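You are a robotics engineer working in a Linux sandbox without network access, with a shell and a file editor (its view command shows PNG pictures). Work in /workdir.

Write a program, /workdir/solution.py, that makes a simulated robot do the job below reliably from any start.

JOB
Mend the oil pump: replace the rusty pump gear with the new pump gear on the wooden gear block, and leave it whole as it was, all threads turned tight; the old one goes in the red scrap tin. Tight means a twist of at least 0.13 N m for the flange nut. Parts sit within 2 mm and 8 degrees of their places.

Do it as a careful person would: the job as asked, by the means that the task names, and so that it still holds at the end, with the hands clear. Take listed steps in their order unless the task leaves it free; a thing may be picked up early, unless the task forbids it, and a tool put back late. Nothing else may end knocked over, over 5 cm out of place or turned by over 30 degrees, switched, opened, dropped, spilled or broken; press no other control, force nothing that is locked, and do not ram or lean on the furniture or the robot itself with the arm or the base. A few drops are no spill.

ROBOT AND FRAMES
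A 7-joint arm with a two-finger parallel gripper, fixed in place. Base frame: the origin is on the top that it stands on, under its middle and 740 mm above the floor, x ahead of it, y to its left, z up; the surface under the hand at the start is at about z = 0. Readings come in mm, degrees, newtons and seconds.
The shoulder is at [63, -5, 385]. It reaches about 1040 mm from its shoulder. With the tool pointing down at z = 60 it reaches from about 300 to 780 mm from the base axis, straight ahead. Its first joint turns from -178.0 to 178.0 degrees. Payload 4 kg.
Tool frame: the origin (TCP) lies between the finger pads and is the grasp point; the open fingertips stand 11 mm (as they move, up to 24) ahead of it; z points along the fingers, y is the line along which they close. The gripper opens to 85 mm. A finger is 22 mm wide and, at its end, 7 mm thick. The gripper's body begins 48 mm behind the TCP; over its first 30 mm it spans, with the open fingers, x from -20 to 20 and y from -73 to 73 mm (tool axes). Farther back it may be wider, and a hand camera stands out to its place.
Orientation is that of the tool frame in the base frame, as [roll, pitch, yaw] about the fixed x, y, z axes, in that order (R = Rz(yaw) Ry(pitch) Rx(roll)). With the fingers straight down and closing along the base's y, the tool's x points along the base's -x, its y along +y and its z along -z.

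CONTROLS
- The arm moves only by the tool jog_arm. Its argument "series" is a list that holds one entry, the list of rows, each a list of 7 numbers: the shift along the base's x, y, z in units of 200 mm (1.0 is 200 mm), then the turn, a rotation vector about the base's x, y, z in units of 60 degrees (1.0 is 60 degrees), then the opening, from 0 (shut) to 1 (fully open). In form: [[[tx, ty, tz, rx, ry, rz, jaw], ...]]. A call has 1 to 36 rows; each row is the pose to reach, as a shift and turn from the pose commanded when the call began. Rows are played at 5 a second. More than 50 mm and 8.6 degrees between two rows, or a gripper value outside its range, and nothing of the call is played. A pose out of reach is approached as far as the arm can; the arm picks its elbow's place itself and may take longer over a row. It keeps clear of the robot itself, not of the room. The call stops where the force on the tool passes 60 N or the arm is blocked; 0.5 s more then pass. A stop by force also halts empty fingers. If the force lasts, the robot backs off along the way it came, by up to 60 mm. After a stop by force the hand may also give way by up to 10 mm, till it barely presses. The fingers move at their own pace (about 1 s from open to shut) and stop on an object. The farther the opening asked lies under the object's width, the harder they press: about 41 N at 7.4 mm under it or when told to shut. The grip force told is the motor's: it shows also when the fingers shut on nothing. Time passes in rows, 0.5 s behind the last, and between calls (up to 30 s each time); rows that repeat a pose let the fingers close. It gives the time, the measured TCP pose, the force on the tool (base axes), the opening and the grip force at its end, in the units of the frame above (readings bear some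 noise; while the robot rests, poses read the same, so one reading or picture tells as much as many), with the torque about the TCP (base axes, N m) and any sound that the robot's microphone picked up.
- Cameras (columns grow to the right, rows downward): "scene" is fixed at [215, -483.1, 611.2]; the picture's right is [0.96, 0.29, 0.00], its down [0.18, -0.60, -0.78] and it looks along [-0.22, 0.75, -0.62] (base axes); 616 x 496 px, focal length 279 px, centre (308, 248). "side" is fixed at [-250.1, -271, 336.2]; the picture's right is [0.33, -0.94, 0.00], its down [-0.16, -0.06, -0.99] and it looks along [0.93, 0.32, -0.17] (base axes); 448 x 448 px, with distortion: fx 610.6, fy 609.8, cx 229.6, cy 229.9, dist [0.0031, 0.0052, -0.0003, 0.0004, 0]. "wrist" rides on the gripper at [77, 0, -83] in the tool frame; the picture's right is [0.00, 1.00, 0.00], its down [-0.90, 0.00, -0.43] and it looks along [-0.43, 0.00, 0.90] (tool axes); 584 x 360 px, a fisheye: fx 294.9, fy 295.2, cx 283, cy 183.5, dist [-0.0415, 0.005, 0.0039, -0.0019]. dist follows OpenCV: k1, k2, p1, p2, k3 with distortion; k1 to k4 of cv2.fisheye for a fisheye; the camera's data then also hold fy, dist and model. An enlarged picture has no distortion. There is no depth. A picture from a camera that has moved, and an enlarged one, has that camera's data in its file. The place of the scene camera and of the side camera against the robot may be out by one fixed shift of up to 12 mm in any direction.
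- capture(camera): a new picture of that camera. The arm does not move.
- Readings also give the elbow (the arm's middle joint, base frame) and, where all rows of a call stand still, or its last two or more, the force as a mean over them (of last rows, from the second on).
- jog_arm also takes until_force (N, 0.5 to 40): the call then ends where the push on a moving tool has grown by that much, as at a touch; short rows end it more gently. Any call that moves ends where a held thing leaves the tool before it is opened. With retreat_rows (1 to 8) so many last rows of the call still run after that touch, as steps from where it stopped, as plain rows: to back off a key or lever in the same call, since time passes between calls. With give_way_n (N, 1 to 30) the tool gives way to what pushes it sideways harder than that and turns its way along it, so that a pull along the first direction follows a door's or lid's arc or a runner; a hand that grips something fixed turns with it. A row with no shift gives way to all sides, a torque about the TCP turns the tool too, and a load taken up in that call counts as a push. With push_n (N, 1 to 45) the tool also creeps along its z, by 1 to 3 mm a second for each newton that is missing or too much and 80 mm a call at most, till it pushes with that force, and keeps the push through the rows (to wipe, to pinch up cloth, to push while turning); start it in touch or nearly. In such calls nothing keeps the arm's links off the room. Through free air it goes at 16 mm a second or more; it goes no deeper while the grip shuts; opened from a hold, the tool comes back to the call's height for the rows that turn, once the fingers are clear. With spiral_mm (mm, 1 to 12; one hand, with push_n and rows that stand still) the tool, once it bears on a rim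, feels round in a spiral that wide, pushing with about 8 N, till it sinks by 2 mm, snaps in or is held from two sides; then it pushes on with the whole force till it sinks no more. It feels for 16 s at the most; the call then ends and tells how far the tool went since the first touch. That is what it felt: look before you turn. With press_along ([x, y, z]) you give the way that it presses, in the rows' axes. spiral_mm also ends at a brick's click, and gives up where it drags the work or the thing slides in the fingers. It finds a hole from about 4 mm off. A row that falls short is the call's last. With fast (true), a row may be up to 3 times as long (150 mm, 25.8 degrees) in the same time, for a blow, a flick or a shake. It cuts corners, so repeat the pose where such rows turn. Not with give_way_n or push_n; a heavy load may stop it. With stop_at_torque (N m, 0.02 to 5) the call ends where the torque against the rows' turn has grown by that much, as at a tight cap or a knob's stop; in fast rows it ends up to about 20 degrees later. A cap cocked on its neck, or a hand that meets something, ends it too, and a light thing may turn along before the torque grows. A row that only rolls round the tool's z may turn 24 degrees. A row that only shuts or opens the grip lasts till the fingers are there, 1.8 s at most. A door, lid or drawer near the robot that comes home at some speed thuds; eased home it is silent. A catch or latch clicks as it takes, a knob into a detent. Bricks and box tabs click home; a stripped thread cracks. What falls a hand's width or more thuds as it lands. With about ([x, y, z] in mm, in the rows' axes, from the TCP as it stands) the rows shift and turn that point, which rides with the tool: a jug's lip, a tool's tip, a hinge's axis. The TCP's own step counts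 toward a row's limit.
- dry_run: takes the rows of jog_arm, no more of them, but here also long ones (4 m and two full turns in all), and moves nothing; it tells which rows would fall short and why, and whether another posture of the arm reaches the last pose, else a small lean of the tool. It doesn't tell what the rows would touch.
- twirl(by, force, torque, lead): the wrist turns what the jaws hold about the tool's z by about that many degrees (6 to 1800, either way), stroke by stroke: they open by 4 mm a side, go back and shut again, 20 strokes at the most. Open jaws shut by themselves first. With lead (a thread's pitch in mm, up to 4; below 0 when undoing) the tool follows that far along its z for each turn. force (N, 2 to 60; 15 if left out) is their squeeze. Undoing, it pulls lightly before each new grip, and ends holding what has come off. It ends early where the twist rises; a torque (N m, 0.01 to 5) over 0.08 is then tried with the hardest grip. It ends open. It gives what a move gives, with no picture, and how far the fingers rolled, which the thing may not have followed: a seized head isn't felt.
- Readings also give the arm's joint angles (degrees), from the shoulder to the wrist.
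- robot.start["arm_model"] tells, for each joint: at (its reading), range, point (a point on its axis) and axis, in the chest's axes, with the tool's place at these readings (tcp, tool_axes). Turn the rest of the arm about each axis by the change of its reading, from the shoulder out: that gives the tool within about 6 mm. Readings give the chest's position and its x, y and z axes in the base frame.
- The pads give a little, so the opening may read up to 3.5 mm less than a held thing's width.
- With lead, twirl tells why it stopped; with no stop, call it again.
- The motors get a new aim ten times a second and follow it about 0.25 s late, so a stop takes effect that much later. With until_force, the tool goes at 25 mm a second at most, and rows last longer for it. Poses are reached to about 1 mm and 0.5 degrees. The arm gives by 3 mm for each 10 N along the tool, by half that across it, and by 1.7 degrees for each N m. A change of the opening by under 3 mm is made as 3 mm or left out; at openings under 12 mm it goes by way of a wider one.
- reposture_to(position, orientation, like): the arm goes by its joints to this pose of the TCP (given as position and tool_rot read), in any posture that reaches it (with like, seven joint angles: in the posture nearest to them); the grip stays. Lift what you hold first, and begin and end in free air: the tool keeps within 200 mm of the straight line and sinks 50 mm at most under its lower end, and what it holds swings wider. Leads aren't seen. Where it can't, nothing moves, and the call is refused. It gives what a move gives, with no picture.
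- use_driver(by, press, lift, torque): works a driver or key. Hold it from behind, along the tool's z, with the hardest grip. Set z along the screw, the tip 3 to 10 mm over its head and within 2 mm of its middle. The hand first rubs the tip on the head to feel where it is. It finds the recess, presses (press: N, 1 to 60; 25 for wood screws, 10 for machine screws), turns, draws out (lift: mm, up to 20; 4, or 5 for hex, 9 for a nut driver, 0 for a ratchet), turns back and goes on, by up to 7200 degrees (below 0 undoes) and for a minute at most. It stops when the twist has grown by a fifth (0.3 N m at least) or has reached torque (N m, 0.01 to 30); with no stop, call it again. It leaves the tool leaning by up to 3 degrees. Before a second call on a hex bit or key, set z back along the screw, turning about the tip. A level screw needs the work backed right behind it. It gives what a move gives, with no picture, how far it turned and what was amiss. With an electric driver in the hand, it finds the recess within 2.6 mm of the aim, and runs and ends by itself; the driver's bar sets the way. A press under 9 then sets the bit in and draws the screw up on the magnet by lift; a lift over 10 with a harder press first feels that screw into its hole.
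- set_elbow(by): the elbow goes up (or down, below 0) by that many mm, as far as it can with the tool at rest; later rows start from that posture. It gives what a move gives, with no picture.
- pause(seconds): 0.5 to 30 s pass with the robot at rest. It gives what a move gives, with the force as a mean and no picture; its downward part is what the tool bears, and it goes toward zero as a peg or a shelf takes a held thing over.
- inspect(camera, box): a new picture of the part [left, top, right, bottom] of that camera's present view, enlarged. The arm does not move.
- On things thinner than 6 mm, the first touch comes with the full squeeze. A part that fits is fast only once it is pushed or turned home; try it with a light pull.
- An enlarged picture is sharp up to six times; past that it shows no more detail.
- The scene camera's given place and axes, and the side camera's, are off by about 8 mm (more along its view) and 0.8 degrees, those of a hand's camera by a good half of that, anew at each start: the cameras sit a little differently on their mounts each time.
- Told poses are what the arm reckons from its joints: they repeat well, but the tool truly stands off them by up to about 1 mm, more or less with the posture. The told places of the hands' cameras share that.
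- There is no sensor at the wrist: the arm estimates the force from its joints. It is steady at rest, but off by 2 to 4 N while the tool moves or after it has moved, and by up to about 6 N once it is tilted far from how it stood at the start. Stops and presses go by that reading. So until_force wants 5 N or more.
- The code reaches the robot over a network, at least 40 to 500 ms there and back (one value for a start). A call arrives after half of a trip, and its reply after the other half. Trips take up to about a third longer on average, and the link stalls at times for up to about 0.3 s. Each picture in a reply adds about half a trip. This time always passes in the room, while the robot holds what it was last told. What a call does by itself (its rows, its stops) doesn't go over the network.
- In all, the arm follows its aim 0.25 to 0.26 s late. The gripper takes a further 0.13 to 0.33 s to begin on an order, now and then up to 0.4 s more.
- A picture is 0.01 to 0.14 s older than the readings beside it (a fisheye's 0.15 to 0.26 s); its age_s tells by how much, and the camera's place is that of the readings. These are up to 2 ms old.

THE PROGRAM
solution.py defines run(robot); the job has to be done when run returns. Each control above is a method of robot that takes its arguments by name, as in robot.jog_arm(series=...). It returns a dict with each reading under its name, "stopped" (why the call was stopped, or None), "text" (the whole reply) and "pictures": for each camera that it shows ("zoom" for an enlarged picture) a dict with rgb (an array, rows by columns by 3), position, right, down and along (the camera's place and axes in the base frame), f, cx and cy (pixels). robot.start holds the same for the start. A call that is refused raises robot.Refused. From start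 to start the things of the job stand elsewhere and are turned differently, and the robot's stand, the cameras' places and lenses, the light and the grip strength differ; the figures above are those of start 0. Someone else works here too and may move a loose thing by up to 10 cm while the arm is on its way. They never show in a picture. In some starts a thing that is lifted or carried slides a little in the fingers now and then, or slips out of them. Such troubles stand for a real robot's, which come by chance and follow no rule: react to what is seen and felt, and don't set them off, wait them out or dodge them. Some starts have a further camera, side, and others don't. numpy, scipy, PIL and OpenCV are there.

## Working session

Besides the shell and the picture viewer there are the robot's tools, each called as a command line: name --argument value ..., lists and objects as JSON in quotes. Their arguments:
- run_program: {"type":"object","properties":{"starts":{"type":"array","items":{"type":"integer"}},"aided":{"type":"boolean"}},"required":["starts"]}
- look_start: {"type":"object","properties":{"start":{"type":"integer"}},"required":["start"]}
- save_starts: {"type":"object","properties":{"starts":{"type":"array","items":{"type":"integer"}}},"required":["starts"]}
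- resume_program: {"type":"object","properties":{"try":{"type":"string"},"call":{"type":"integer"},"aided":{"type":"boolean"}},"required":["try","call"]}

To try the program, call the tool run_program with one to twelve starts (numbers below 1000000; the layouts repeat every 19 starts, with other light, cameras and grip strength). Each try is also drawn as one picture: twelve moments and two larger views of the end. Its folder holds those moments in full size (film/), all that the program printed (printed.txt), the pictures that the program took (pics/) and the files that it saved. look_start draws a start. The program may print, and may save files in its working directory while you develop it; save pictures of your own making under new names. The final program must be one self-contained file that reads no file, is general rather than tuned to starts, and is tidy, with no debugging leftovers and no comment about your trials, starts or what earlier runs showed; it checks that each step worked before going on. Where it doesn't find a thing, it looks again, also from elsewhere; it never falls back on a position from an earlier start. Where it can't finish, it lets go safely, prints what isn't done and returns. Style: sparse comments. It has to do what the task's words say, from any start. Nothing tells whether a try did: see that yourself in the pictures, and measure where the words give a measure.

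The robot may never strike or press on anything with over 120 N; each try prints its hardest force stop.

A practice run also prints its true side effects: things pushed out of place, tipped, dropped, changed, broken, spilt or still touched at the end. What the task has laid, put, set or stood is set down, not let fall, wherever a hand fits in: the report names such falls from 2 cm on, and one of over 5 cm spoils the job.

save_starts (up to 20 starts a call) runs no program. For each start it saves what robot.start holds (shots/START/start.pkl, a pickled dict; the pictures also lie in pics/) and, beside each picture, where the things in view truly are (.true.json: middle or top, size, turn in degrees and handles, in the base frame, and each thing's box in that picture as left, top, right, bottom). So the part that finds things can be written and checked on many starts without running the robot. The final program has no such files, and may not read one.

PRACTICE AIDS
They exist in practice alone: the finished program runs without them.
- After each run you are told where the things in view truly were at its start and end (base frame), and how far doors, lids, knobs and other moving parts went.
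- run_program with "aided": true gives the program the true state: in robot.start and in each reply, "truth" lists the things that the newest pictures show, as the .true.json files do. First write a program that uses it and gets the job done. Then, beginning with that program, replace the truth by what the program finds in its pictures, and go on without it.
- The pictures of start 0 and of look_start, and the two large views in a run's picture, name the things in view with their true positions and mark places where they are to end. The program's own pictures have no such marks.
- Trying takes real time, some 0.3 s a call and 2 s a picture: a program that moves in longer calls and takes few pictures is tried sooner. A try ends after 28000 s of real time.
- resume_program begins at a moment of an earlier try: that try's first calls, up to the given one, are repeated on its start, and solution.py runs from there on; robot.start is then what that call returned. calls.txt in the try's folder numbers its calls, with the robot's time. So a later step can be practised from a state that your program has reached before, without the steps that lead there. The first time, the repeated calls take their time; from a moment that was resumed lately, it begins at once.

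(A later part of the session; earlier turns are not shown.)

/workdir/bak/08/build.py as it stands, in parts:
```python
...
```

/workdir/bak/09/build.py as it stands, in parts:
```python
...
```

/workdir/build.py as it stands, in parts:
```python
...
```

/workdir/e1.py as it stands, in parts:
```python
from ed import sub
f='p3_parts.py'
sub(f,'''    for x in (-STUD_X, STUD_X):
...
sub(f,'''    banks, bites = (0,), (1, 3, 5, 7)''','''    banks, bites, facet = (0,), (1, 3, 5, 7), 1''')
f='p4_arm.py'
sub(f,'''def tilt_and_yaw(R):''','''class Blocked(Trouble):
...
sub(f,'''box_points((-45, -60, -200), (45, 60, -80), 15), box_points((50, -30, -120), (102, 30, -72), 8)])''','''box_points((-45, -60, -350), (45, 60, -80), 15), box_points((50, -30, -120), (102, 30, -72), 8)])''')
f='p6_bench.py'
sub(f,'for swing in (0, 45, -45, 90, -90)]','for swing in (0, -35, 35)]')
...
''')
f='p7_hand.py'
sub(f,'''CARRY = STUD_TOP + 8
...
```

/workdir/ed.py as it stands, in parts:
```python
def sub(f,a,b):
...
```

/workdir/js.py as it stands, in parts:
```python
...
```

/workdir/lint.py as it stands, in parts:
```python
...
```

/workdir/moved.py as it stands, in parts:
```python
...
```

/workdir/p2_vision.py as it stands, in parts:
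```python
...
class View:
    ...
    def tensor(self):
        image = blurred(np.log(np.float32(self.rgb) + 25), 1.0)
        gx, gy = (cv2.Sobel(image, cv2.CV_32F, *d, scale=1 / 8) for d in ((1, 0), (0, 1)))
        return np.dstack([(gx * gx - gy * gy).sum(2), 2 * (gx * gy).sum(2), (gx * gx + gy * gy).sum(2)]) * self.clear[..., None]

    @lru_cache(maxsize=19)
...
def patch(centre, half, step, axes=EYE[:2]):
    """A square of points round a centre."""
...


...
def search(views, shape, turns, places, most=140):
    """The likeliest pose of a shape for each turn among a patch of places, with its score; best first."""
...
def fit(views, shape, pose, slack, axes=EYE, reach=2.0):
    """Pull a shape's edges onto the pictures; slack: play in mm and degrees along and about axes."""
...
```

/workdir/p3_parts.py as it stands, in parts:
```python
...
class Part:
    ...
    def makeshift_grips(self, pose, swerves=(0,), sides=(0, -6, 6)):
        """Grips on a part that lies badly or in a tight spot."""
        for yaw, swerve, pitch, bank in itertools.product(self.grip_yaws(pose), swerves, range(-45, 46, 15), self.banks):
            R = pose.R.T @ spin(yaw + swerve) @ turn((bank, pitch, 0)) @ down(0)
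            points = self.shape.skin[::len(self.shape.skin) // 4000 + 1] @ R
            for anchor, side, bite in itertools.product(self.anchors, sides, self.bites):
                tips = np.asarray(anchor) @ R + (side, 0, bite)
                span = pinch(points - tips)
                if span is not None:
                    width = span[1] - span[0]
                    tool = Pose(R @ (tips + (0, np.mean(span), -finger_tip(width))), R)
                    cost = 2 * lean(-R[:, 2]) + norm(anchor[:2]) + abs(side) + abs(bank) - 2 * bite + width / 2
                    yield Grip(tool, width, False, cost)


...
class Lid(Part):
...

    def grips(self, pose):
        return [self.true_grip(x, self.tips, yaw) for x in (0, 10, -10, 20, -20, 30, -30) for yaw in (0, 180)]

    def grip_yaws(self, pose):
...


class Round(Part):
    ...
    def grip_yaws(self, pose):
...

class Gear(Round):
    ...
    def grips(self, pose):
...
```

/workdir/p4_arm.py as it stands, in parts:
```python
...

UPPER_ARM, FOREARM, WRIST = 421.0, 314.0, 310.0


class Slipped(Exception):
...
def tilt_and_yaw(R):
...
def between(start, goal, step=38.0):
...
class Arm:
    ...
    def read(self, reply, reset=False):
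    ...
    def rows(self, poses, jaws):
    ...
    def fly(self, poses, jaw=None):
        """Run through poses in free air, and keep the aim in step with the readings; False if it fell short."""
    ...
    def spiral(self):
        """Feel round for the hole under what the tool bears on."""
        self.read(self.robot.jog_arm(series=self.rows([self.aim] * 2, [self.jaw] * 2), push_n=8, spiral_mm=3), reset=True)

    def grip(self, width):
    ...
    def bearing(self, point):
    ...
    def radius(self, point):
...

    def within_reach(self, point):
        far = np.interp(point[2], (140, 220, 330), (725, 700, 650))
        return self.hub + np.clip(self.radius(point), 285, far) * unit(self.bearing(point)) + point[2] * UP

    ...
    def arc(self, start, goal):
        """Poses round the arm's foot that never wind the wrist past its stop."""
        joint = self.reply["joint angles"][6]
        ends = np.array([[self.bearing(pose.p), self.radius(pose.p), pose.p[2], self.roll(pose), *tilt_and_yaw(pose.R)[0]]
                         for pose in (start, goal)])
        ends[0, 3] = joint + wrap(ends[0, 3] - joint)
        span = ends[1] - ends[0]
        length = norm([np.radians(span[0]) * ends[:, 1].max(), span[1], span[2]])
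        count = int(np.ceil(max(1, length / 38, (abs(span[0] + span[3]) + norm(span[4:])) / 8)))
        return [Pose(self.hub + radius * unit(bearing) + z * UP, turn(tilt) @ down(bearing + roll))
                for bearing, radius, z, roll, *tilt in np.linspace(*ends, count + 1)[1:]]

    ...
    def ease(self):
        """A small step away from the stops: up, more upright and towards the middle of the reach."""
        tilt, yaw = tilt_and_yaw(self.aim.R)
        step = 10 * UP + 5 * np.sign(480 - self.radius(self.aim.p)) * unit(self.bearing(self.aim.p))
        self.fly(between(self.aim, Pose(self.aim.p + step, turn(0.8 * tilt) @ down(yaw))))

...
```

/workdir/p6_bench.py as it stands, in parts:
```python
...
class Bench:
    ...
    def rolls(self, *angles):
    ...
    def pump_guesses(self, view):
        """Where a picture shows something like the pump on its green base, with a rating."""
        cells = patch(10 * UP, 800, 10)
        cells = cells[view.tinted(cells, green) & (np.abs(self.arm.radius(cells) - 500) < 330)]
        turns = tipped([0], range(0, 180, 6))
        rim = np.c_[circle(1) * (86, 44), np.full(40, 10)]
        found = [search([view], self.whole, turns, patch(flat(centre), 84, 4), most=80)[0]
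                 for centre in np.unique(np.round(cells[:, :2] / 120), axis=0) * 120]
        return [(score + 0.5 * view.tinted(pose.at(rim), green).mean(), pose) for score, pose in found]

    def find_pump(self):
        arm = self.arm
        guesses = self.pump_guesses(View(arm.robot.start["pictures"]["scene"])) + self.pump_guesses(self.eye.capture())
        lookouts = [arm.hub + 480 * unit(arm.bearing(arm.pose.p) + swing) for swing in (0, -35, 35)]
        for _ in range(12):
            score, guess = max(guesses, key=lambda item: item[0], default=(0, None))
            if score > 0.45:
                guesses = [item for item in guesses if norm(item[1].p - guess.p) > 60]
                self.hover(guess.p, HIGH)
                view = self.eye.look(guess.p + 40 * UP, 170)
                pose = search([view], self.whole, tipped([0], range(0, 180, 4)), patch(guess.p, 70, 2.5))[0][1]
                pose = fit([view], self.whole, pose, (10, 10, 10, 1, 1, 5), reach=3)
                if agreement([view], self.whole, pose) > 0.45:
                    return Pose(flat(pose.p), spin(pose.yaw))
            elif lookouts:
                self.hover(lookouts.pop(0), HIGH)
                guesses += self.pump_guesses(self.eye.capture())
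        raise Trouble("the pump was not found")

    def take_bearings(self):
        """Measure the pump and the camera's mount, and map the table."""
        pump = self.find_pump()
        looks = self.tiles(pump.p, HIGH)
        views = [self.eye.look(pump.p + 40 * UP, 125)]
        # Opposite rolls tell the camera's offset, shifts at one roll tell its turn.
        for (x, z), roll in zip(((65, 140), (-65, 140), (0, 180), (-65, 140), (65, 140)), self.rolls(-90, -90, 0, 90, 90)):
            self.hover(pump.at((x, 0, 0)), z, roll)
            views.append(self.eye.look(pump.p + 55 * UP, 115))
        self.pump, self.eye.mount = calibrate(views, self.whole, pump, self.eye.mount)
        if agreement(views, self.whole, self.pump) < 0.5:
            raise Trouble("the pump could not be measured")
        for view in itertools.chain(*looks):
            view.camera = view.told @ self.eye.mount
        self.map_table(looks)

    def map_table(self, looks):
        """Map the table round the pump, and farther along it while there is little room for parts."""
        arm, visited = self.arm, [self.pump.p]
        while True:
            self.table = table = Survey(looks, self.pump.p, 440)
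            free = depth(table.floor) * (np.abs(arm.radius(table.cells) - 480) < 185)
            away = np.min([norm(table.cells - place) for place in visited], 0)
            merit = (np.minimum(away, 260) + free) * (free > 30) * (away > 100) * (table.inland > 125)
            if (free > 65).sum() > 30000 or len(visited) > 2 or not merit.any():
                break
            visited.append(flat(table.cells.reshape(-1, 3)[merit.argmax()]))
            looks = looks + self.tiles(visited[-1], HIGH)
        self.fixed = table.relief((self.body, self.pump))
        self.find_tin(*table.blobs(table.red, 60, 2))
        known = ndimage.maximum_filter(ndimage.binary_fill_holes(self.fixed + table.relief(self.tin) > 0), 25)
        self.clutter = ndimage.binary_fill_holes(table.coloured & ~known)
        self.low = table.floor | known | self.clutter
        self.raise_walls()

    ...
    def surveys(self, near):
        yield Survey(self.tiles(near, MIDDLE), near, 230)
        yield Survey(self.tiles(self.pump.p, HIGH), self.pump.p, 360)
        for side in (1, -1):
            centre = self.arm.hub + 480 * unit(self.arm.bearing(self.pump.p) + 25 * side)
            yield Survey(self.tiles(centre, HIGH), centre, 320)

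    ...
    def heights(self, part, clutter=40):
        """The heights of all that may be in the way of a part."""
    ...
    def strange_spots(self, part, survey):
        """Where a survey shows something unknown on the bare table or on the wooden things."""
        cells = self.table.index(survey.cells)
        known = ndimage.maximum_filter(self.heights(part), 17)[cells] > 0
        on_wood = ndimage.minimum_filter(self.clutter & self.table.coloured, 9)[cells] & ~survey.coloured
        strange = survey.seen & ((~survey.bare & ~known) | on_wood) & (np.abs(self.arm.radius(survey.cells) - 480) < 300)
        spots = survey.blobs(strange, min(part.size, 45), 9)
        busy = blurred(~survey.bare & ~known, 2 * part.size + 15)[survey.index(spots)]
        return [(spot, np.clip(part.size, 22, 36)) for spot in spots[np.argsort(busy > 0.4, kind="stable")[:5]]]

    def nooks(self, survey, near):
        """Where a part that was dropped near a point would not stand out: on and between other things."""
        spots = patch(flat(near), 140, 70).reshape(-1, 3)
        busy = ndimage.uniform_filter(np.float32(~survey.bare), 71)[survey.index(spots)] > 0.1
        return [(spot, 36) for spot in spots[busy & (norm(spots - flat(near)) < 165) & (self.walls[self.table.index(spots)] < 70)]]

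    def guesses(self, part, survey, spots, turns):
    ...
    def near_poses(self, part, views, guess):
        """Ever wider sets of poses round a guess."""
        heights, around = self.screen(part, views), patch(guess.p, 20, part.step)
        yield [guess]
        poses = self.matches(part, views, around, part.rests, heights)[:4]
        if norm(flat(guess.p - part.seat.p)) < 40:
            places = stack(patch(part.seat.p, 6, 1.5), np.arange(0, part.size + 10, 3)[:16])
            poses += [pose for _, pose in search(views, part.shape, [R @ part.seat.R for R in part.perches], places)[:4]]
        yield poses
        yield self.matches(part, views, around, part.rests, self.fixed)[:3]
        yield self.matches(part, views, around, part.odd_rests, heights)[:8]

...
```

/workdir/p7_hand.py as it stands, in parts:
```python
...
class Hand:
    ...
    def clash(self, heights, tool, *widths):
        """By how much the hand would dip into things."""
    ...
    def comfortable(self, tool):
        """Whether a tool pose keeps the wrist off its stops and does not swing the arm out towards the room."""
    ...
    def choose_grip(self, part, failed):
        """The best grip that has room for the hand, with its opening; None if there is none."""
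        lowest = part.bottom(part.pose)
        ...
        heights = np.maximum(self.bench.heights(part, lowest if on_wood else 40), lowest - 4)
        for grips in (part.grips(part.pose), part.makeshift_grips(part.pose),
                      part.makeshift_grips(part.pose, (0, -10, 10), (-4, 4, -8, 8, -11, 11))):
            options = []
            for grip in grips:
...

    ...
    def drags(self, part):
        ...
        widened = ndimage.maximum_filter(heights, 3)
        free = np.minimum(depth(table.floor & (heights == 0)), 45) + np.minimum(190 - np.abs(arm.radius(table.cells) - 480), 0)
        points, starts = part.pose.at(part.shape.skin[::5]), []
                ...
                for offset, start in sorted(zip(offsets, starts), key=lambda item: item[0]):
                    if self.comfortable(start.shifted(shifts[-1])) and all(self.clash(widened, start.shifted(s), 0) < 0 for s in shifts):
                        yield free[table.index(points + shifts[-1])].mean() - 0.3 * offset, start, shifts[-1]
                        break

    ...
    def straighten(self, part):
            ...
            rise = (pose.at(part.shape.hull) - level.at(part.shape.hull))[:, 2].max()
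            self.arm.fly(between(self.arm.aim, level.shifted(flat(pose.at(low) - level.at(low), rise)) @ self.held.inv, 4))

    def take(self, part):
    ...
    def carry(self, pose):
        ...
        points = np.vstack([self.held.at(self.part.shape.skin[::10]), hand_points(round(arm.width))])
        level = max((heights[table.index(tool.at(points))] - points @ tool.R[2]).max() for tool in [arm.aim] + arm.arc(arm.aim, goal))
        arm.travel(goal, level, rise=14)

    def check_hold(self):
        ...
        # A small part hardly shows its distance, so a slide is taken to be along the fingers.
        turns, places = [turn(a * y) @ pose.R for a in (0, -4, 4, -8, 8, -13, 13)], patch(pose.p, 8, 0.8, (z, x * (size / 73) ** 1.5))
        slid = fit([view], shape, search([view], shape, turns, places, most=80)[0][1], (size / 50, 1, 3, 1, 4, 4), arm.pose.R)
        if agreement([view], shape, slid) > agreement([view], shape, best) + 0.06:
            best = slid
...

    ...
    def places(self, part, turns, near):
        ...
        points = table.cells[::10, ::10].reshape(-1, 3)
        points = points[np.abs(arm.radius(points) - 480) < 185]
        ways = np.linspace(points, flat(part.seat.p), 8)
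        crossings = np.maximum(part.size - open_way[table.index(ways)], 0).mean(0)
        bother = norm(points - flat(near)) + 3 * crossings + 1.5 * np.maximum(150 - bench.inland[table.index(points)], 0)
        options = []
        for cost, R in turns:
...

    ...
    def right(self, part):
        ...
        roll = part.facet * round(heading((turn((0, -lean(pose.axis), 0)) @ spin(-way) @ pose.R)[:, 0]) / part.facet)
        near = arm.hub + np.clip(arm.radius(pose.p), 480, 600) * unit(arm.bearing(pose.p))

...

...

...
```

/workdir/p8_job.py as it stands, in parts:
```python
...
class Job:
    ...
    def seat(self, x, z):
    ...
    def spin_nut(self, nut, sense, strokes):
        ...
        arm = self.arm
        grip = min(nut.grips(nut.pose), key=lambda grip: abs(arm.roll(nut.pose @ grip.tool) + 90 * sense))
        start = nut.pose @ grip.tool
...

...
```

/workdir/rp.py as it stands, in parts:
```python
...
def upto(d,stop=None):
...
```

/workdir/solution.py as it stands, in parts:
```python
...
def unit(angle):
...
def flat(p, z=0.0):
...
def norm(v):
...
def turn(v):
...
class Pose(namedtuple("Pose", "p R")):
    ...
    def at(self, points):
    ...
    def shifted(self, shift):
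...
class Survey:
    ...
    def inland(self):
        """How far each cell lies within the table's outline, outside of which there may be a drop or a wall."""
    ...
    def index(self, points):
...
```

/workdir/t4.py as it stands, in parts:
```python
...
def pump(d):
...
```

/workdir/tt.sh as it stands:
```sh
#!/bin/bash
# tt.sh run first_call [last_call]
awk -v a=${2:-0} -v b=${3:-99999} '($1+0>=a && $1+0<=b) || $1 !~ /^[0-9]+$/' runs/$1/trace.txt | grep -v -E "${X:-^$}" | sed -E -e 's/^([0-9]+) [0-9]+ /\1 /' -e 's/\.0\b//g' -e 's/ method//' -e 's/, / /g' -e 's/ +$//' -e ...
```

```bash
cd /workdir && python - <<'EOF'
from ed import sub
import re,glob
sub('p2_vision.py','''        return np.dstack([(gx * gx - gy * gy).sum(2), 2 * (gx * gy).sum(2), (gx * gx + gy * gy).sum(2)]) * self.clear[..., None]
''','''        products = (gx * gx - gy * gy, 2 * gx * gy, gx * gx + gy * gy)
        return np.dstack([product.sum(2) * self.clear for product in products])
''')
sub('p3_parts.py','''        for yaw, swerve, pitch, bank in itertools.product(self.grip_yaws(pose), swerves, range(-45, 46, 15), self.banks):
''','''        pitches = range(-45, 46, 15)
        for yaw, swerve, pitch, bank in itertools.product(self.grip_yaws(pose), swerves, pitches, self.banks):
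''')
s=open('p3_parts.py').read().replace('def grips(self, pose):','def grips(self):'); open('p3_parts.py','w').write(s)
sub('p7_hand.py','part.grips(part.pose)','part.grips()'); sub('p8_job.py','nut.grips(nut.pose)','nut.grips()')
f='p4_arm.py'
sub(f,'''        self.read(self.robot.jog_arm(series=self.rows([self.aim] * 2, [self.jaw] * 2), push_n=8, spiral_mm=3), reset=True)
''','''        still = self.rows([self.aim] * 2, [self.jaw] * 2)
        self.read(self.robot.jog_arm(series=still, push_n=8, spiral_mm=3), reset=True)
''')
sub(f,'''        ends = np.array([[self.bearing(pose.p), self.radius(pose.p), pose.p[2], self.roll(pose), *tilt_and_yaw(pose.R)[0]]
                         for pose in (start, goal)])
''','''        ends = np.array([[self.bearing(end.p), self.radius(end.p), end.p[2], self.roll(end), *tilt_and_yaw(end.R)[0]]
                         for end in (start, goal)])
''')
sub(f,'''UPPER_ARM, FOREARM, WRIST = 421.0, 314.0, 310.0
''','''UPPER_ARM, FOREARM, WRIST = 421.0, 314.0, 310.0
MID_REACH = 480.0
''')
sub(f,'''    def within_reach(self, point):''','''    def stretch(self, point):
        """How far a point lies from the middle of the arm's reach, inwards or outwards."""
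        return np.abs(self.radius(point) - MID_REACH)

    def within_reach(self, point):''')
sub(f,'np.sign(480 - self','np.sign(MID_REACH - self')
f='p6_bench.py'
sub(f,'''        for (x, z), roll in zip(((65, 140), (-65, 140), (0, 180), (-65, 140), (65, 140)), self.rolls(-90, -90, 0, 90, 90)):
''','''        stations = (65, 140), (-65, 140), (0, 180), (-65, 140), (65, 140)
        for (x, z), roll in zip(stations, self.rolls(-90, -90, 0, 90, 90)):
''')
sub(f,'(np.abs(self.arm.radius(cells) - 500) < 330)','(self.arm.stretch(cells) < 340)')
sub(f,'(np.abs(arm.radius(table.cells) - 480) < 185)','(arm.stretch(table.cells) < 185)')
sub(f,'(np.abs(self.arm.radius(survey.cells) - 480) < 300)','(self.arm.stretch(survey.cells) < 300)')
sub(f,'arm.hub + 480 * unit(arm.bearing(arm','arm.hub + MID_REACH * unit(arm.bearing(arm')
sub(f,'self.arm.hub + 480 * unit','self.arm.hub + MID_REACH * unit')
sub(f,'''        return [(spot, 36) for spot in spots[busy & (norm(spots - flat(near)) < 165) & (self.walls[self.table.index(spots)] < 70)]]
''','''        likely = (norm(spots - flat(near)) < 165) & (self.walls[self.table.index(spots)] < 70)
        return [(spot, 36) for spot in spots[busy & likely]]
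''')
sub(f,'''            poses += [pose for _, pose in search(views, part.shape, [R @ part.seat.R for R in part.perches], places)[:4]]
''','''            turns = [R @ part.seat.R for R in part.perches]
            poses += [pose for _, pose in search(views, part.shape, turns, places)[:4]]
''')
f='p7_hand.py'
sub(f,'np.minimum(190 - np.abs(arm.radius(table.cells) - 480), 0)','np.minimum(190 - arm.stretch(table.cells), 0)')
sub(f,'''                    if self.comfortable(start.shifted(shifts[-1])) and all(self.clash(widened, start.shifted(s), 0) < 0 for s in shifts):
''','''                    way = [start.shifted(shift) for shift in shifts]
                    if self.comfortable(way[-1]) and all(self.clash(widened, tool, 0) < 0 for tool in way):
''')
sub(f,'''            self.arm.fly(between(self.arm.aim, level.shifted(flat(pose.at(low) - level.at(low), rise)) @ self.held.inv, 4))
''','''            level = level.shifted(flat(pose.at(low) - level.at(low), rise))
            self.arm.fly(between(self.arm.aim, level @ self.held.inv, 4))
''')
sub(f,'''        level = max((heights[table.index(tool.at(points))] - points @ tool.R[2]).max() for tool in [arm.aim] + arm.arc(arm.aim, goal))
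''','''        way = [arm.aim] + arm.arc(arm.aim, goal)
        level = max((heights[table.index(tool.at(points))] - points @ tool.R[2]).max() for tool in way)
''')
sub(f,'''        turns, places = [turn(a * y) @ pose.R for a in (0, -4, 4, -8, 8, -13, 13)], patch(pose.p, 8, 0.8, (z, x * (size / 73) ** 1.5))
        slid = fit([view], shape, search([view], shape, turns, places, most=80)[0][1], (size / 50, 1, 3, 1, 4, 4), arm.pose.R)
''','''        places = patch(pose.p, 8, 0.8, (z, x * (size / 73) ** 1.5))
        turns = [turn(a * y) @ pose.R for a in (0, -4, 4, -8, 8, -13, 13)]
        _, slid = search([view], shape, turns, places, most=80)[0]
        slid = fit([view], shape, slid, (size / 50, 1, 3, 1, 4, 4), arm.pose.R)
''')
sub(f,'''        bother = norm(points - flat(near)) + 3 * crossings + 1.5 * np.maximum(150 - bench.inland[table.index(points)], 0)
''','''        edginess = np.maximum(150 - bench.inland[table.index(points)], 0)
        bother = norm(points - flat(near)) + 3 * crossings + 1.5 * edginess
''')
sub(f,'points[np.abs(arm.radius(points) - 480) < 185]','points[arm.stretch(points) < 185]')
sub(f,'np.clip(arm.radius(pose.p), 480, 600)','np.clip(arm.radius(pose.p), MID_REACH, 600)')
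EOF
python build.py final && python lint.py; grep -n "480" solution.py; python build.py && python - <<'EOF'
from rp import *
j=upto('032_start85',60); print(j.bench.pump.p, j.new.pose.p)
EOF
```

```text
1784 lines
once: ['__matmul__', 'run']
684:MID_REACH = 480.0
1917 lines
ended End(60, 'jog_arm') 60
[ 630.52 -239.85    0.  ] [537.86 -97.03  28.11]
```

run_program --starts '[100,101,102,103,104,105,106,107]' --aided false

```text
start 100: the program ran to its end; ended at 867 s after 356 calls; force stops 0; side effects: none; picture: runs/038_start100/film.png
truly, at the start (base frame, mm): pump gear middle [509.0, 281.0, 28.0], turned -51.0 degrees; brass wear plate middle [545.0, 205.0, 55.0], turned -135.0 degrees; pump cover middle [545.0, 205.0, 69.0], turned -135.0 degrees; flange nut middle [584.0, 245.0, 82.0], turned -135.0 degrees; flange nut middle [505.0, 165.0, 82.0], turned -135.0 degrees; scrap top [484.0, 23.0, 4.0], turned -136.0 degrees; red scrap tin middle [484.0, 23.0, 18.0], turned -136.0 degrees; black lock washer middle [364.0, -25.0, 19.0], turned 8.0 degrees; red-ringed gear middle [364.0, -145.0, 22.0], turned -113.0 degrees; wooden gear block middle [403.0, 106.0, 13.0], turned -135.0 degrees; needle bearing middle [304.0, -85.0, 22.0], turned -124.0 degrees; distance sleeve middle [304.0, 35.0, 15.0], turned -25.0 degrees; left gear board middle [304.0, -85.0, 9.0], turned -135.0 degrees; oil pump leaflet middle [826.0, 61.0, 133.0], turned -138.0 degrees; mainshaft nut middle [304.0, -205.0, 16.0], turned -135.0 degrees; yellow-ringed gear middle [244.0, -25.0, 18.0], turned -36.0 degrees
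truly, at the end (base frame, mm): pump gear middle [532.0, 192.0, 42.0], turned -48.0 degrees; brass wear plate middle [545.0, 205.0, 55.0], turned -135.0 degrees; pump cover middle [545.0, 205.0, 69.0], turned -135.0 degrees; flange nut middle [584.0, 245.0, 82.0], turned 12.0 degrees; flange nut middle [505.0, 165.0, 82.0], turned 11.0 degrees; rusty pump gear middle [485.0, 22.0, 32.0], turned -136.0 degrees; scrap top [484.0, 23.0, 4.0], turned -136.0 degrees; wooden gear block middle [403.0, 106.0, 13.0], turned -135.0 degrees; red scrap tin middle [484.0, 23.0, 18.0], turned -136.0 degrees; black lock washer middle [364.0, -25.0, 19.0], turned 8.0 degrees; distance sleeve middle [304.0, 35.0, 15.0], turned -25.0 degrees; ribbed wooden rest middle [718.0, 329.0, 8.0], turned -135.0 degrees; oil pump leaflet middle [826.0, 61.0, 133.0], turned -138.0 degrees; needle bearing middle [304.0, -85.0, 22.0], turned -124.0 degrees; yellow-ringed gear middle [244.0, -25.0, 18.0], turned -36.0 degrees; left gear board middle [304.0, -85.0, 9.0], turned -135.0 degrees
The pump is mended.

start 101: the program ran to its end; ended at 957 s after 491 calls; force stops 0; side effects: none; picture: runs/038_start101/film.png
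truly, at the start (base frame, mm): pump gear middle [442.0, 231.0, 28.0], turned 141.0 degrees; brass wear plate middle [545.0, 205.0, 55.0], turned -135.0 degrees; pump cover middle [545.0, 205.0, 69.0], turned -135.0 degrees; flange nut middle [584.0, 245.0, 82.0], turned -135.0 degrees; flange nut middle [505.0, 165.0, 82.0], turned -135.0 degrees; scrap top [522.0, -11.0, 4.0], turned -140.0 degrees; red-ringed gear middle [364.0, -145.0, 22.0], turned -113.0 degrees; red scrap tin middle [522.0, -11.0, 18.0], turned -140.0 degrees; black lock washer middle [364.0, -25.0, 19.0], turned 8.0 degrees; needle bearing middle [304.0, -85.0, 22.0], turned -124.0 degrees; mainshaft nut middle [304.0, -205.0, 16.0], turned -135.0 degrees; left gear board middle [304.0, -85.0, 9.0], turned -135.0 degrees; mainshaft leaflet middle [345.0, -416.0, 133.0], turned -135.0 degrees; oil pump leaflet middle [800.0, 20.0, 133.0], turned -133.0 degrees; grooved shift sleeve middle [244.0, -145.0, 21.0], turned -80.0 degrees; distance sleeve middle [304.0, 35.0, 15.0], turned -25.0 degrees
truly, at the end (base frame, mm): pump gear middle [532.0, 192.0, 42.0], turned 99.0 degrees; brass wear plate middle [544.0, 205.0, 55.0], turned -135.0 degrees; pump cover middle [545.0, 205.0, 69.0], turned -135.0 degrees; flange nut middle [584.0, 245.0, 82.0], turned 13.0 degrees; flange nut middle [505.0, 165.0, 82.0], turned 12.0 degrees; rusty pump gear middle [523.0, -11.0, 32.0], turned -145.0 degrees; scrap top [522.0, -11.0, 4.0], turned -140.0 degrees; wooden gear block middle [403.0, 106.0, 13.0], turned -135.0 degrees; red scrap tin middle [522.0, -11.0, 18.0], turned -140.0 degrees; black lock washer middle [364.0, -25.0, 19.0], turned 8.0 degrees; distance sleeve middle [304.0, 35.0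, 15.0], turned -25.0 degrees; ribbed wooden rest middle [718.0, 329.0, 8.0], turned -135.0 degrees; oil pump leaflet middle [800.0, 20.0, 133.0], turned -133.0 degrees; needle bearing middle [304.0, -85.0, 22.0], turned -124.0 degrees; yellow-ringed gear middle [244.0, -25.0, 18.0], turned -36.0 degrees; left gear board middle [304.0, -85.0, 9.0], turned -135.0 degrees
The pump is mended.

start 102: the program ran to its end; ended at 840 s after 334 calls; force stops 0; side effects: none; picture: runs/038_start102/film.png
truly, at the start (base frame, mm): pump gear middle [149.0, 574.0, 28.0], turned 116.0 degrees; brass wear plate middle [240.0, 630.0, 55.0], turned -90.0 degrees; pump cover middle [240.0, 630.0, 69.0], turned -90.0 degrees; flange nut middle [240.0, 686.0, 82.0], turned -90.0 degrees; flange nut middle [240.0, 574.0, 82.0], turned -90.0 degrees; scrap top [332.0, 469.0, 4.0], turned -78.0 degrees; black lock washer middle [275.0, 340.0, 19.0], turned 53.0 degrees; distance sleeve middle [190.0, 340.0, 15.0], turned 20.0 degrees; wooden gear block middle [210.0, 460.0, 13.0], turned -90.0 degrees; needle bearing middle [275.0, 255.0, 22.0], turned -79.0 degrees; red scrap tin middle [332.0, 469.0, 18.0], turned -78.0 degrees; yellow-ringed gear middle [190.0, 255.0, 18.0], turned 9.0 degrees; left gear board middle [275.0, 255.0, 9.0], turned -90.0 degrees; red-ringed gear middle [360.0, 255.0, 22.0], turned -68.0 degrees; grooved shift sleeve middle [275.0, 170.0, 21.0], turned -35.0 degrees; brass synchro ring middle [190.0, 170.0, 20.0], turned -57.0 degrees
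truly, at the end (base frame, mm): pump gear middle [240.0, 613.0, 42.0], turned 144.0 degrees; brass wear plate middle [239.0, 631.0, 55.0], turned -90.0 degrees; pump cover middle [240.0, 631.0, 69.0], turned -90.0 degrees; flange nut middle [240.0, 686.0, 82.0], turned 59.0 degrees; flange nut middle [240.0, 574.0, 82.0], turned 59.0 degrees; rusty pump gear middle [331.0, 468.0, 32.0], turned -86.0 degrees; scrap top [332.0, 469.0, 4.0], turned -78.0 degrees; wooden gear block middle [210.0, 460.0, 13.0], turned -90.0 degrees; red scrap tin middle [332.0, 469.0, 18.0], turned -78.0 degrees; black lock washer middle [275.0, 340.0, 19.0], turned 53.0 degrees; distance sleeve middle [190.0, 340.0, 15.0], turned 20.0 degrees; oil pump leaflet middle [526.0, 713.0, 133.0], turned -84.0 degrees; ribbed wooden rest middle [275.0, 840.0, 8.0], turned -90.0 degrees; needle bearing middle [275.0, 255.0, 22.0], turned -79.0 degrees; yellow-ringed gear middle [190.0, 255.0, 18.0], turned 9.0 degrees; left gear board middle [275.0, 255.0, 9.0], turned -90.0 degrees
The pump is mended.

start 103: the program ran to its end; ended at 788 s after 367 calls; force stops 0; side effects: none; picture: runs/038_start103/film.png
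truly, at the start (base frame, mm): pump gear middle [333.0, 155.0, 28.0], turned -108.0 degrees; brass wear plate middle [320.0, 240.0, 55.0], turned 0.0 degrees; pump cover middle [320.0, 240.0, 69.0], turned 0.0 degrees; flange nut middle [264.0, 240.0, 82.0], turned 0.0 degrees; flange nut middle [376.0, 240.0, 82.0], turned 0.0 degrees; scrap top [464.0, 357.0, 4.0], turned -8.0 degrees; wooden gear block middle [490.0, 210.0, 13.0], turned 0.0 degrees; black lock washer middle [610.0, 275.0, 19.0], turned 143.0 degrees; distance sleeve middle [610.0, 190.0, 15.0], turned 110.0 degrees; red scrap tin middle [464.0, 357.0, 18.0], turned -8.0 degrees; needle bearing middle [695.0, 275.0, 22.0], turned 11.0 degrees; yellow-ringed gear middle [695.0, 190.0, 18.0], turned 99.0 degrees; left gear board middle [695.0, 275.0, 9.0], turned 0.0 degrees; red-ringed gear middle [695.0, 360.0, 22.0], turned 22.0 degrees; brass synchro ring middle [780.0, 190.0, 20.0], turned 33.0 degrees; grooved shift sleeve middle [780.0, 275.0, 21.0], turned 55.0 degrees
truly, at the end (base frame, mm): pump gear middle [338.0, 240.0, 42.0], turned -125.0 degrees; brass wear plate middle [320.0, 240.0, 55.0], turned 0.0 degrees; pump cover middle [320.0, 240.0, 69.0], turned 0.0 degrees; flange nut middle [264.0, 240.0, 82.0], turned 150.0 degrees; flange nut middle [376.0, 240.0, 82.0], turned 151.0 degrees; rusty pump gear middle [464.0, 360.0, 32.0], turned 19.0 degrees; scrap top [464.0, 357.0, 4.0], turned -8.0 degrees; ribbed wooden rest middle [110.0, 275.0, 8.0], turned 0.0 degrees; wooden gear block middle [490.0, 210.0, 13.0], turned 0.0 degrees; red scrap tin middle [464.0, 357.0, 18.0], turned -8.0 degrees; oil pump leaflet middle [269.0, 536.0, 133.0], turned 2.0 degrees; black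 lock washer middle [610.0, 275.0, 19.0], turned 143.0 degrees; distance sleeve middle [610.0, 190.0, 15.0], turned 110.0 degrees
The pump is mended.

start 104: the program ran to its end; ended at 765 s after 334 calls; force stops 0; side effects: none; picture: runs/038_start104/film.png
truly, at the start (base frame, mm): pump gear middle [537.0, -96.0, 28.0], turned -92.0 degrees; brass wear plate middle [630.0, -240.0, 55.0], turned 180.0 degrees; pump cover middle [630.0, -240.0, 69.0], turned -180.0 degrees; flange nut middle [686.0, -240.0, 82.0], turned -180.0 degrees; flange nut middle [574.0, -240.0, 82.0], turned -180.0 degrees; scrap top [464.0, -340.0, 4.0], turned -178.0 degrees; black lock washer middle [340.0, -275.0, 19.0], turned -37.0 degrees; red-ringed gear middle [255.0, -360.0, 22.0], turned -158.0 degrees; needle bearing middle [255.0, -275.0, 22.0], turned -169.0 degrees; red scrap tin middle [464.0, -340.0, 18.0], turned -178.0 degrees; left gear board middle [255.0, -275.0, 9.0], turned 180.0 degrees; distance sleeve middle [340.0, -190.0, 15.0], turned -70.0 degrees; yellow-ringed gear middle [255.0, -190.0, 18.0], turned -81.0 degrees; wooden gear block middle [460.0, -210.0, 13.0], turned 180.0 degrees; mainshaft nut middle [170.0, -360.0, 16.0], turned 180.0 degrees; grooved shift sleeve middle [170.0, -275.0, 21.0], turned -125.0 degrees
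truly, at the end (base frame, mm): pump gear middle [612.0, -240.0, 42.0], turned -56.0 degrees; brass wear plate middle [630.0, -240.0, 55.0], turned -180.0 degrees; pump cover middle [631.0, -240.0, 69.0], turned 180.0 degrees; flange nut middle [686.0, -240.0, 82.0], turned -29.0 degrees; flange nut middle [574.0, -240.0, 82.0], turned -29.0 degrees; rusty pump gear middle [464.0, -339.0, 32.0], turned -178.0 degrees; scrap top [464.0, -340.0, 4.0], turned -178.0 degrees; wooden gear block middle [460.0, -210.0, 13.0], turned 180.0 degrees; red scrap tin middle [464.0, -340.0, 18.0], turned -178.0 degrees; black lock washer middle [340.0, -275.0, 19.0], turned -37.0 degrees; distance sleeve middle [340.0, -190.0, 15.0], turned -70.0 degrees; ribbed wooden rest middle [840.0, -275.0, 8.0], turned 180.0 degrees; oil pump leaflet middle [733.0, -524.0, 133.0], turned 179.0 degrees; needle bearing middle [255.0, -275.0, 22.0], turned -169.0 degrees; yellow-ringed gear middle [255.0, -190.0, 18.0], turned -81.0 degrees; left gear board middle [255.0, -275.0, 9.0], turned 180.0 degrees
The pump is mended.

start 105: the program ran to its end; ended at 739 s after 360 calls; force stops 0; side effects: none; picture: runs/038_start105/film.png
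truly, at the start (base frame, mm): pump gear middle [189.0, 318.0, 28.0], turned 25.0 degrees; brass wear plate middle [92.0, 361.0, 55.0], turned 45.0 degrees; pump cover middle [92.0, 361.0, 69.0], turned 45.0 degrees; flange nut middle [52.0, 321.0, 82.0], turned 45.0 degrees; flange nut middle [131.0, 400.0, 82.0], turned 45.0 degrees; scrap top [124.0, 549.0, 4.0], turned 36.0 degrees; oil pump leaflet middle [-74.0, 622.0, 133.0], turned 51.0 degrees; red scrap tin middle [124.0, 549.0, 18.0], turned 36.0 degrees; ribbed wooden rest middle [-81.0, 237.0, 8.0], turned 45.0 degrees; wooden gear block middle [233.0, 460.0, 13.0], turned 45.0 degrees; black lock washer middle [272.0, 590.0, 19.0], turned -172.0 degrees
truly, at the end (base frame, mm): pump gear middle [105.0, 373.0, 42.0], turned -8.0 degrees; brass wear plate middle [92.0, 361.0, 55.0], turned 45.0 degrees; pump cover middle [92.0, 360.0, 69.0], turned 45.0 degrees; flange nut middle [52.0, 321.0, 82.0], turned -159.0 degrees; flange nut middle [131.0, 400.0, 82.0], turned -165.0 degrees; rusty pump gear middle [122.0, 549.0, 32.0], turned 63.0 degrees; scrap top [124.0, 549.0, 4.0], turned 36.0 degrees; ribbed wooden rest middle [-81.0, 237.0, 8.0], turned 45.0 degrees; wooden gear block middle [233.0, 460.0, 13.0], turned 45.0 degrees; red scrap tin middle [124.0, 549.0, 18.0], turned 36.0 degrees; oil pump leaflet middle [-74.0, 622.0, 133.0], turned 51.0 degrees; black lock washer middle [272.0, 590.0, 19.0], turned -172.0 degrees; distance sleeve middle [332.0, 530.0, 15.0], turned 155.0 degrees
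The pump is mended.

start 106: the program ran to its end; ended at 800 s after 375 calls; force stops 0; side effects: none; picture: runs/038_start106/film.png
truly, at the start (base frame, mm): pump gear middle [407.0, 74.0, 28.0], turned -60.0 degrees; brass wear plate middle [270.0, 190.0, 55.0], turned 0.0 degrees; pump cover middle [270.0, 190.0, 69.0], turned 0.0 degrees; flange nut middle [214.0, 190.0, 82.0], turned 0.0 degrees; flange nut middle [326.0, 190.0, 82.0], turned 0.0 degrees; scrap top [435.0, 290.0, 4.0], turned 0.0 degrees; black lock washer middle [560.0, 225.0, 19.0], turned 143.0 degrees; distance sleeve middle [560.0, 140.0, 15.0], turned 110.0 degrees; needle bearing middle [645.0, 225.0, 22.0], turned 11.0 degrees; wooden gear block middle [440.0, 160.0, 13.0], turned 0.0 degrees; yellow-ringed gear middle [645.0, 140.0, 18.0], turned 99.0 degrees; left gear board middle [645.0, 225.0, 9.0], turned 0.0 degrees; red scrap tin middle [435.0, 290.0, 18.0], turned 0.0 degrees; red-ringed gear middle [645.0, 310.0, 22.0], turned 22.0 degrees; grooved shift sleeve middle [730.0, 225.0, 21.0], turned 55.0 degrees; brass synchro ring middle [730.0, 140.0, 20.0], turned 33.0 degrees
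truly, at the end (base frame, mm): pump gear middle [288.0, 190.0, 42.0], turned -54.0 degrees; brass wear plate middle [270.0, 190.0, 55.0], turned 0.0 degrees; pump cover middle [271.0, 190.0, 69.0], turned 0.0 degrees; flange nut middle [214.0, 190.0, 82.0], turned -166.0 degrees; flange nut middle [326.0, 190.0, 82.0], turned 161.0 degrees; rusty pump gear middle [434.0, 290.0, 32.0], turned 16.0 degrees; scrap top [435.0, 290.0, 4.0], turned 0.0 degrees; ribbed wooden rest middle [60.0, 225.0, 8.0], turned 0.0 degrees; wooden gear block middle [440.0, 160.0, 13.0], turned 0.0 degrees; red scrap tin middle [435.0, 290.0, 18.0], turned 0.0 degrees; oil pump leaflet middle [371.0, 490.0, 133.0], turned -7.0 degrees; black lock washer middle [560.0, 225.0, 19.0], turned 143.0 degrees; distance sleeve middle [560.0, 140.0, 15.0], turned 110.0 degrees
The pump is mended.

start 107: the program ran to its end; ended at 737 s after 349 calls; force stops 0; side effects: none; picture: runs/038_start107/film.png
truly, at the start (base frame, mm): pump gear middle [493.0, 116.0, 28.0], turned 111.0 degrees; brass wear plate middle [320.0, 240.0, 55.0], turned 0.0 degrees; pump cover middle [320.0, 240.0, 69.0], turned 0.0 degrees; flange nut middle [264.0, 240.0, 82.0], turned 0.0 degrees; flange nut middle [376.0, 240.0, 82.0], turned 0.0 degrees; scrap top [473.0, 372.0, 4.0], turned -2.0 degrees; wooden gear block middle [490.0, 210.0, 13.0], turned 0.0 degrees; distance sleeve middle [610.0, 190.0, 15.0], turned 110.0 degrees; black lock washer middle [610.0, 275.0, 19.0], turned 143.0 degrees; red scrap tin middle [473.0, 372.0, 18.0], turned -2.0 degrees; yellow-ringed gear middle [695.0, 190.0, 18.0], turned 99.0 degrees; needle bearing middle [695.0, 275.0, 22.0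], turned 11.0 degrees; left gear board middle [695.0, 275.0, 9.0], turned 0.0 degrees; red-ringed gear middle [695.0, 360.0, 22.0], turned 22.0 degrees
truly, at the end (base frame, mm): pump gear middle [337.0, 240.0, 42.0], turned 91.0 degrees; brass wear plate middle [319.0, 240.0, 55.0], turned 0.0 degrees; pump cover middle [320.0, 240.0, 69.0], turned 0.0 degrees; flange nut middle [264.0, 240.0, 82.0], turned 149.0 degrees; flange nut middle [376.0, 240.0, 82.0], turned 146.0 degrees; rusty pump gear middle [473.0, 372.0, 32.0], turned 19.0 degrees; scrap top [473.0, 372.0, 4.0], turned -2.0 degrees; ribbed wooden rest middle [110.0, 275.0, 8.0], turned 0.0 degrees; wooden gear block middle [490.0, 210.0, 13.0], turned 0.0 degrees; red scrap tin middle [473.0, 372.0, 18.0], turned -2.0 degrees; oil pump leaflet middle [244.0, 552.0, 133.0], turned 0.0 degrees; black lock washer middle [610.0, 275.0, 19.0], turned 143.0 degrees; distance sleeve middle [610.0, 190.0, 15.0], turned 110.0 degrees
The pump is mended.
```

```bash
cd /workdir && mkdir -p bak/10 && cp p?_*.py build.py bak/10/ 2>/dev/null; ls; python js.py 038; python moved.py 038
```

```text
aided.py
bak
build.py
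dev.py
e1.py
ed.py
exp.py
gv.py
js.py
lib0.py
lib1.py
lint.py
ll.py
logs.py
mont.py
moved.py
p1_base.py
p2_vision.py
p3_parts.py
p4_arm.py
p5_table.py
p6_bench.py
p7_hand.py
p8_job.py
pic.py
pics
replay.py
resume.py
rp.py
runs
shim.py
shots
slips.py
solution.py
start0
t1.py
t10.py
t11.py
t12.py
t13.py
t14.py
t15.py
t16.py
t17.py
t18.py
t19.py
t2.py
t20.py
t21.py
t22.py
t23.py
t24.py
t25.py
t26.py
t27.py
t28.py
t29.py
t3.py
t30.py
t31.py
t32.py
t33.py
t34.py
t35.py
t36.py
t37.py
t38.py
t39.py
t4.py
t5.py
t6.py
t7.py
t8.py
t9.py
tr.sh
traced.py
tt.sh
v
038_start100 elbow 500 j3 59 j4 135 j5 70 j6 72 j7 155 F5 reach 0 repost 0 lose 1 tiles 2 spiral 2
038_start101 elbow 416 j3 61 j4 128 j5 86 j6 88 j7 141 F6 reach 0 repost 0 lose 1 right 3 tiles 3
038_start102 elbow 467 j3 54 j4 119 j5 61 j6 92 j7 116 F6 reach 0 repost 0 tiles 2
038_start103 elbow 611 j3 57 j4 135 j5 68 j6 84 j7 135 F7 reach 0 repost 0 tiles 3
038_start104 elbow 475 j3 71 j4 125 j5 70 j6 88 j7 129 F6 reach 0 repost 0 tiles 2
038_start105 elbow 608 j3 50 j4 132 j5 67 j6 61 j7 78 F7 reach 0 repost 0 tiles 3
038_start106 elbow 592 j3 71 j4 145 j5 85 j6 75 j7 138 F7 reach 0 repost 0 tiles 4
038_start107 elbow 595 j3 59 j4 136 j5 74 j6 73 j7 138 F5 reach 0 repost 0 tiles 3
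```

```bash
cd /workdir; ./tt.sh 038_start106 300 | tail -60
```

```text
301  confirm False P(200 309 0 y-0.5 l0)  0.01
301  hunt flange nut [200 309 0]
305  examine P(200 309 0 y-0.5 l0) False P(200 309 0 y-0.5 l0)  0.10
320  tiles [200 309 0] 220.00
320  guesses 5 72 0.64 P(275.8 297.6 0.2 y33.1 l4) 0.30 P(407 134.4 12.7 y128.3 l90) 0.25 P(396.5 196.9 4.8 y168.3 l95) 0.64
324  examine P(275.8 297.6 0.2 y33.1 l4) True P(275.5 298.8 0 y36.1 l0)  0.67
325  choose_grip T(275.5 298.8 28.2 y66 l0) True w17 o32
327  confirm True P(275.5 298.9 -0 y35.4 l0)  0.67
330  straighten flange nut
330  insert P(214 189 85 y32 l0) 12 3
332  check_hold [-0.5 0.2 28.7] lean 0.20 yaw 29.49 0.69 0.69 0.69
334  ! touch  [213.8 189.5 113.2] w16.8
338  read_nut True P(214 189 85.4 y31.6 l0)  0.67
370  ! twirl the twist at the wrist rose to the torque asked for  [213.7 189.6 104.4] w26.3 [('fingers rolled' 376) ('strokes' 5)]
374  read_nut True P(214 189 76.8 y13.3 l0)  0.57
```

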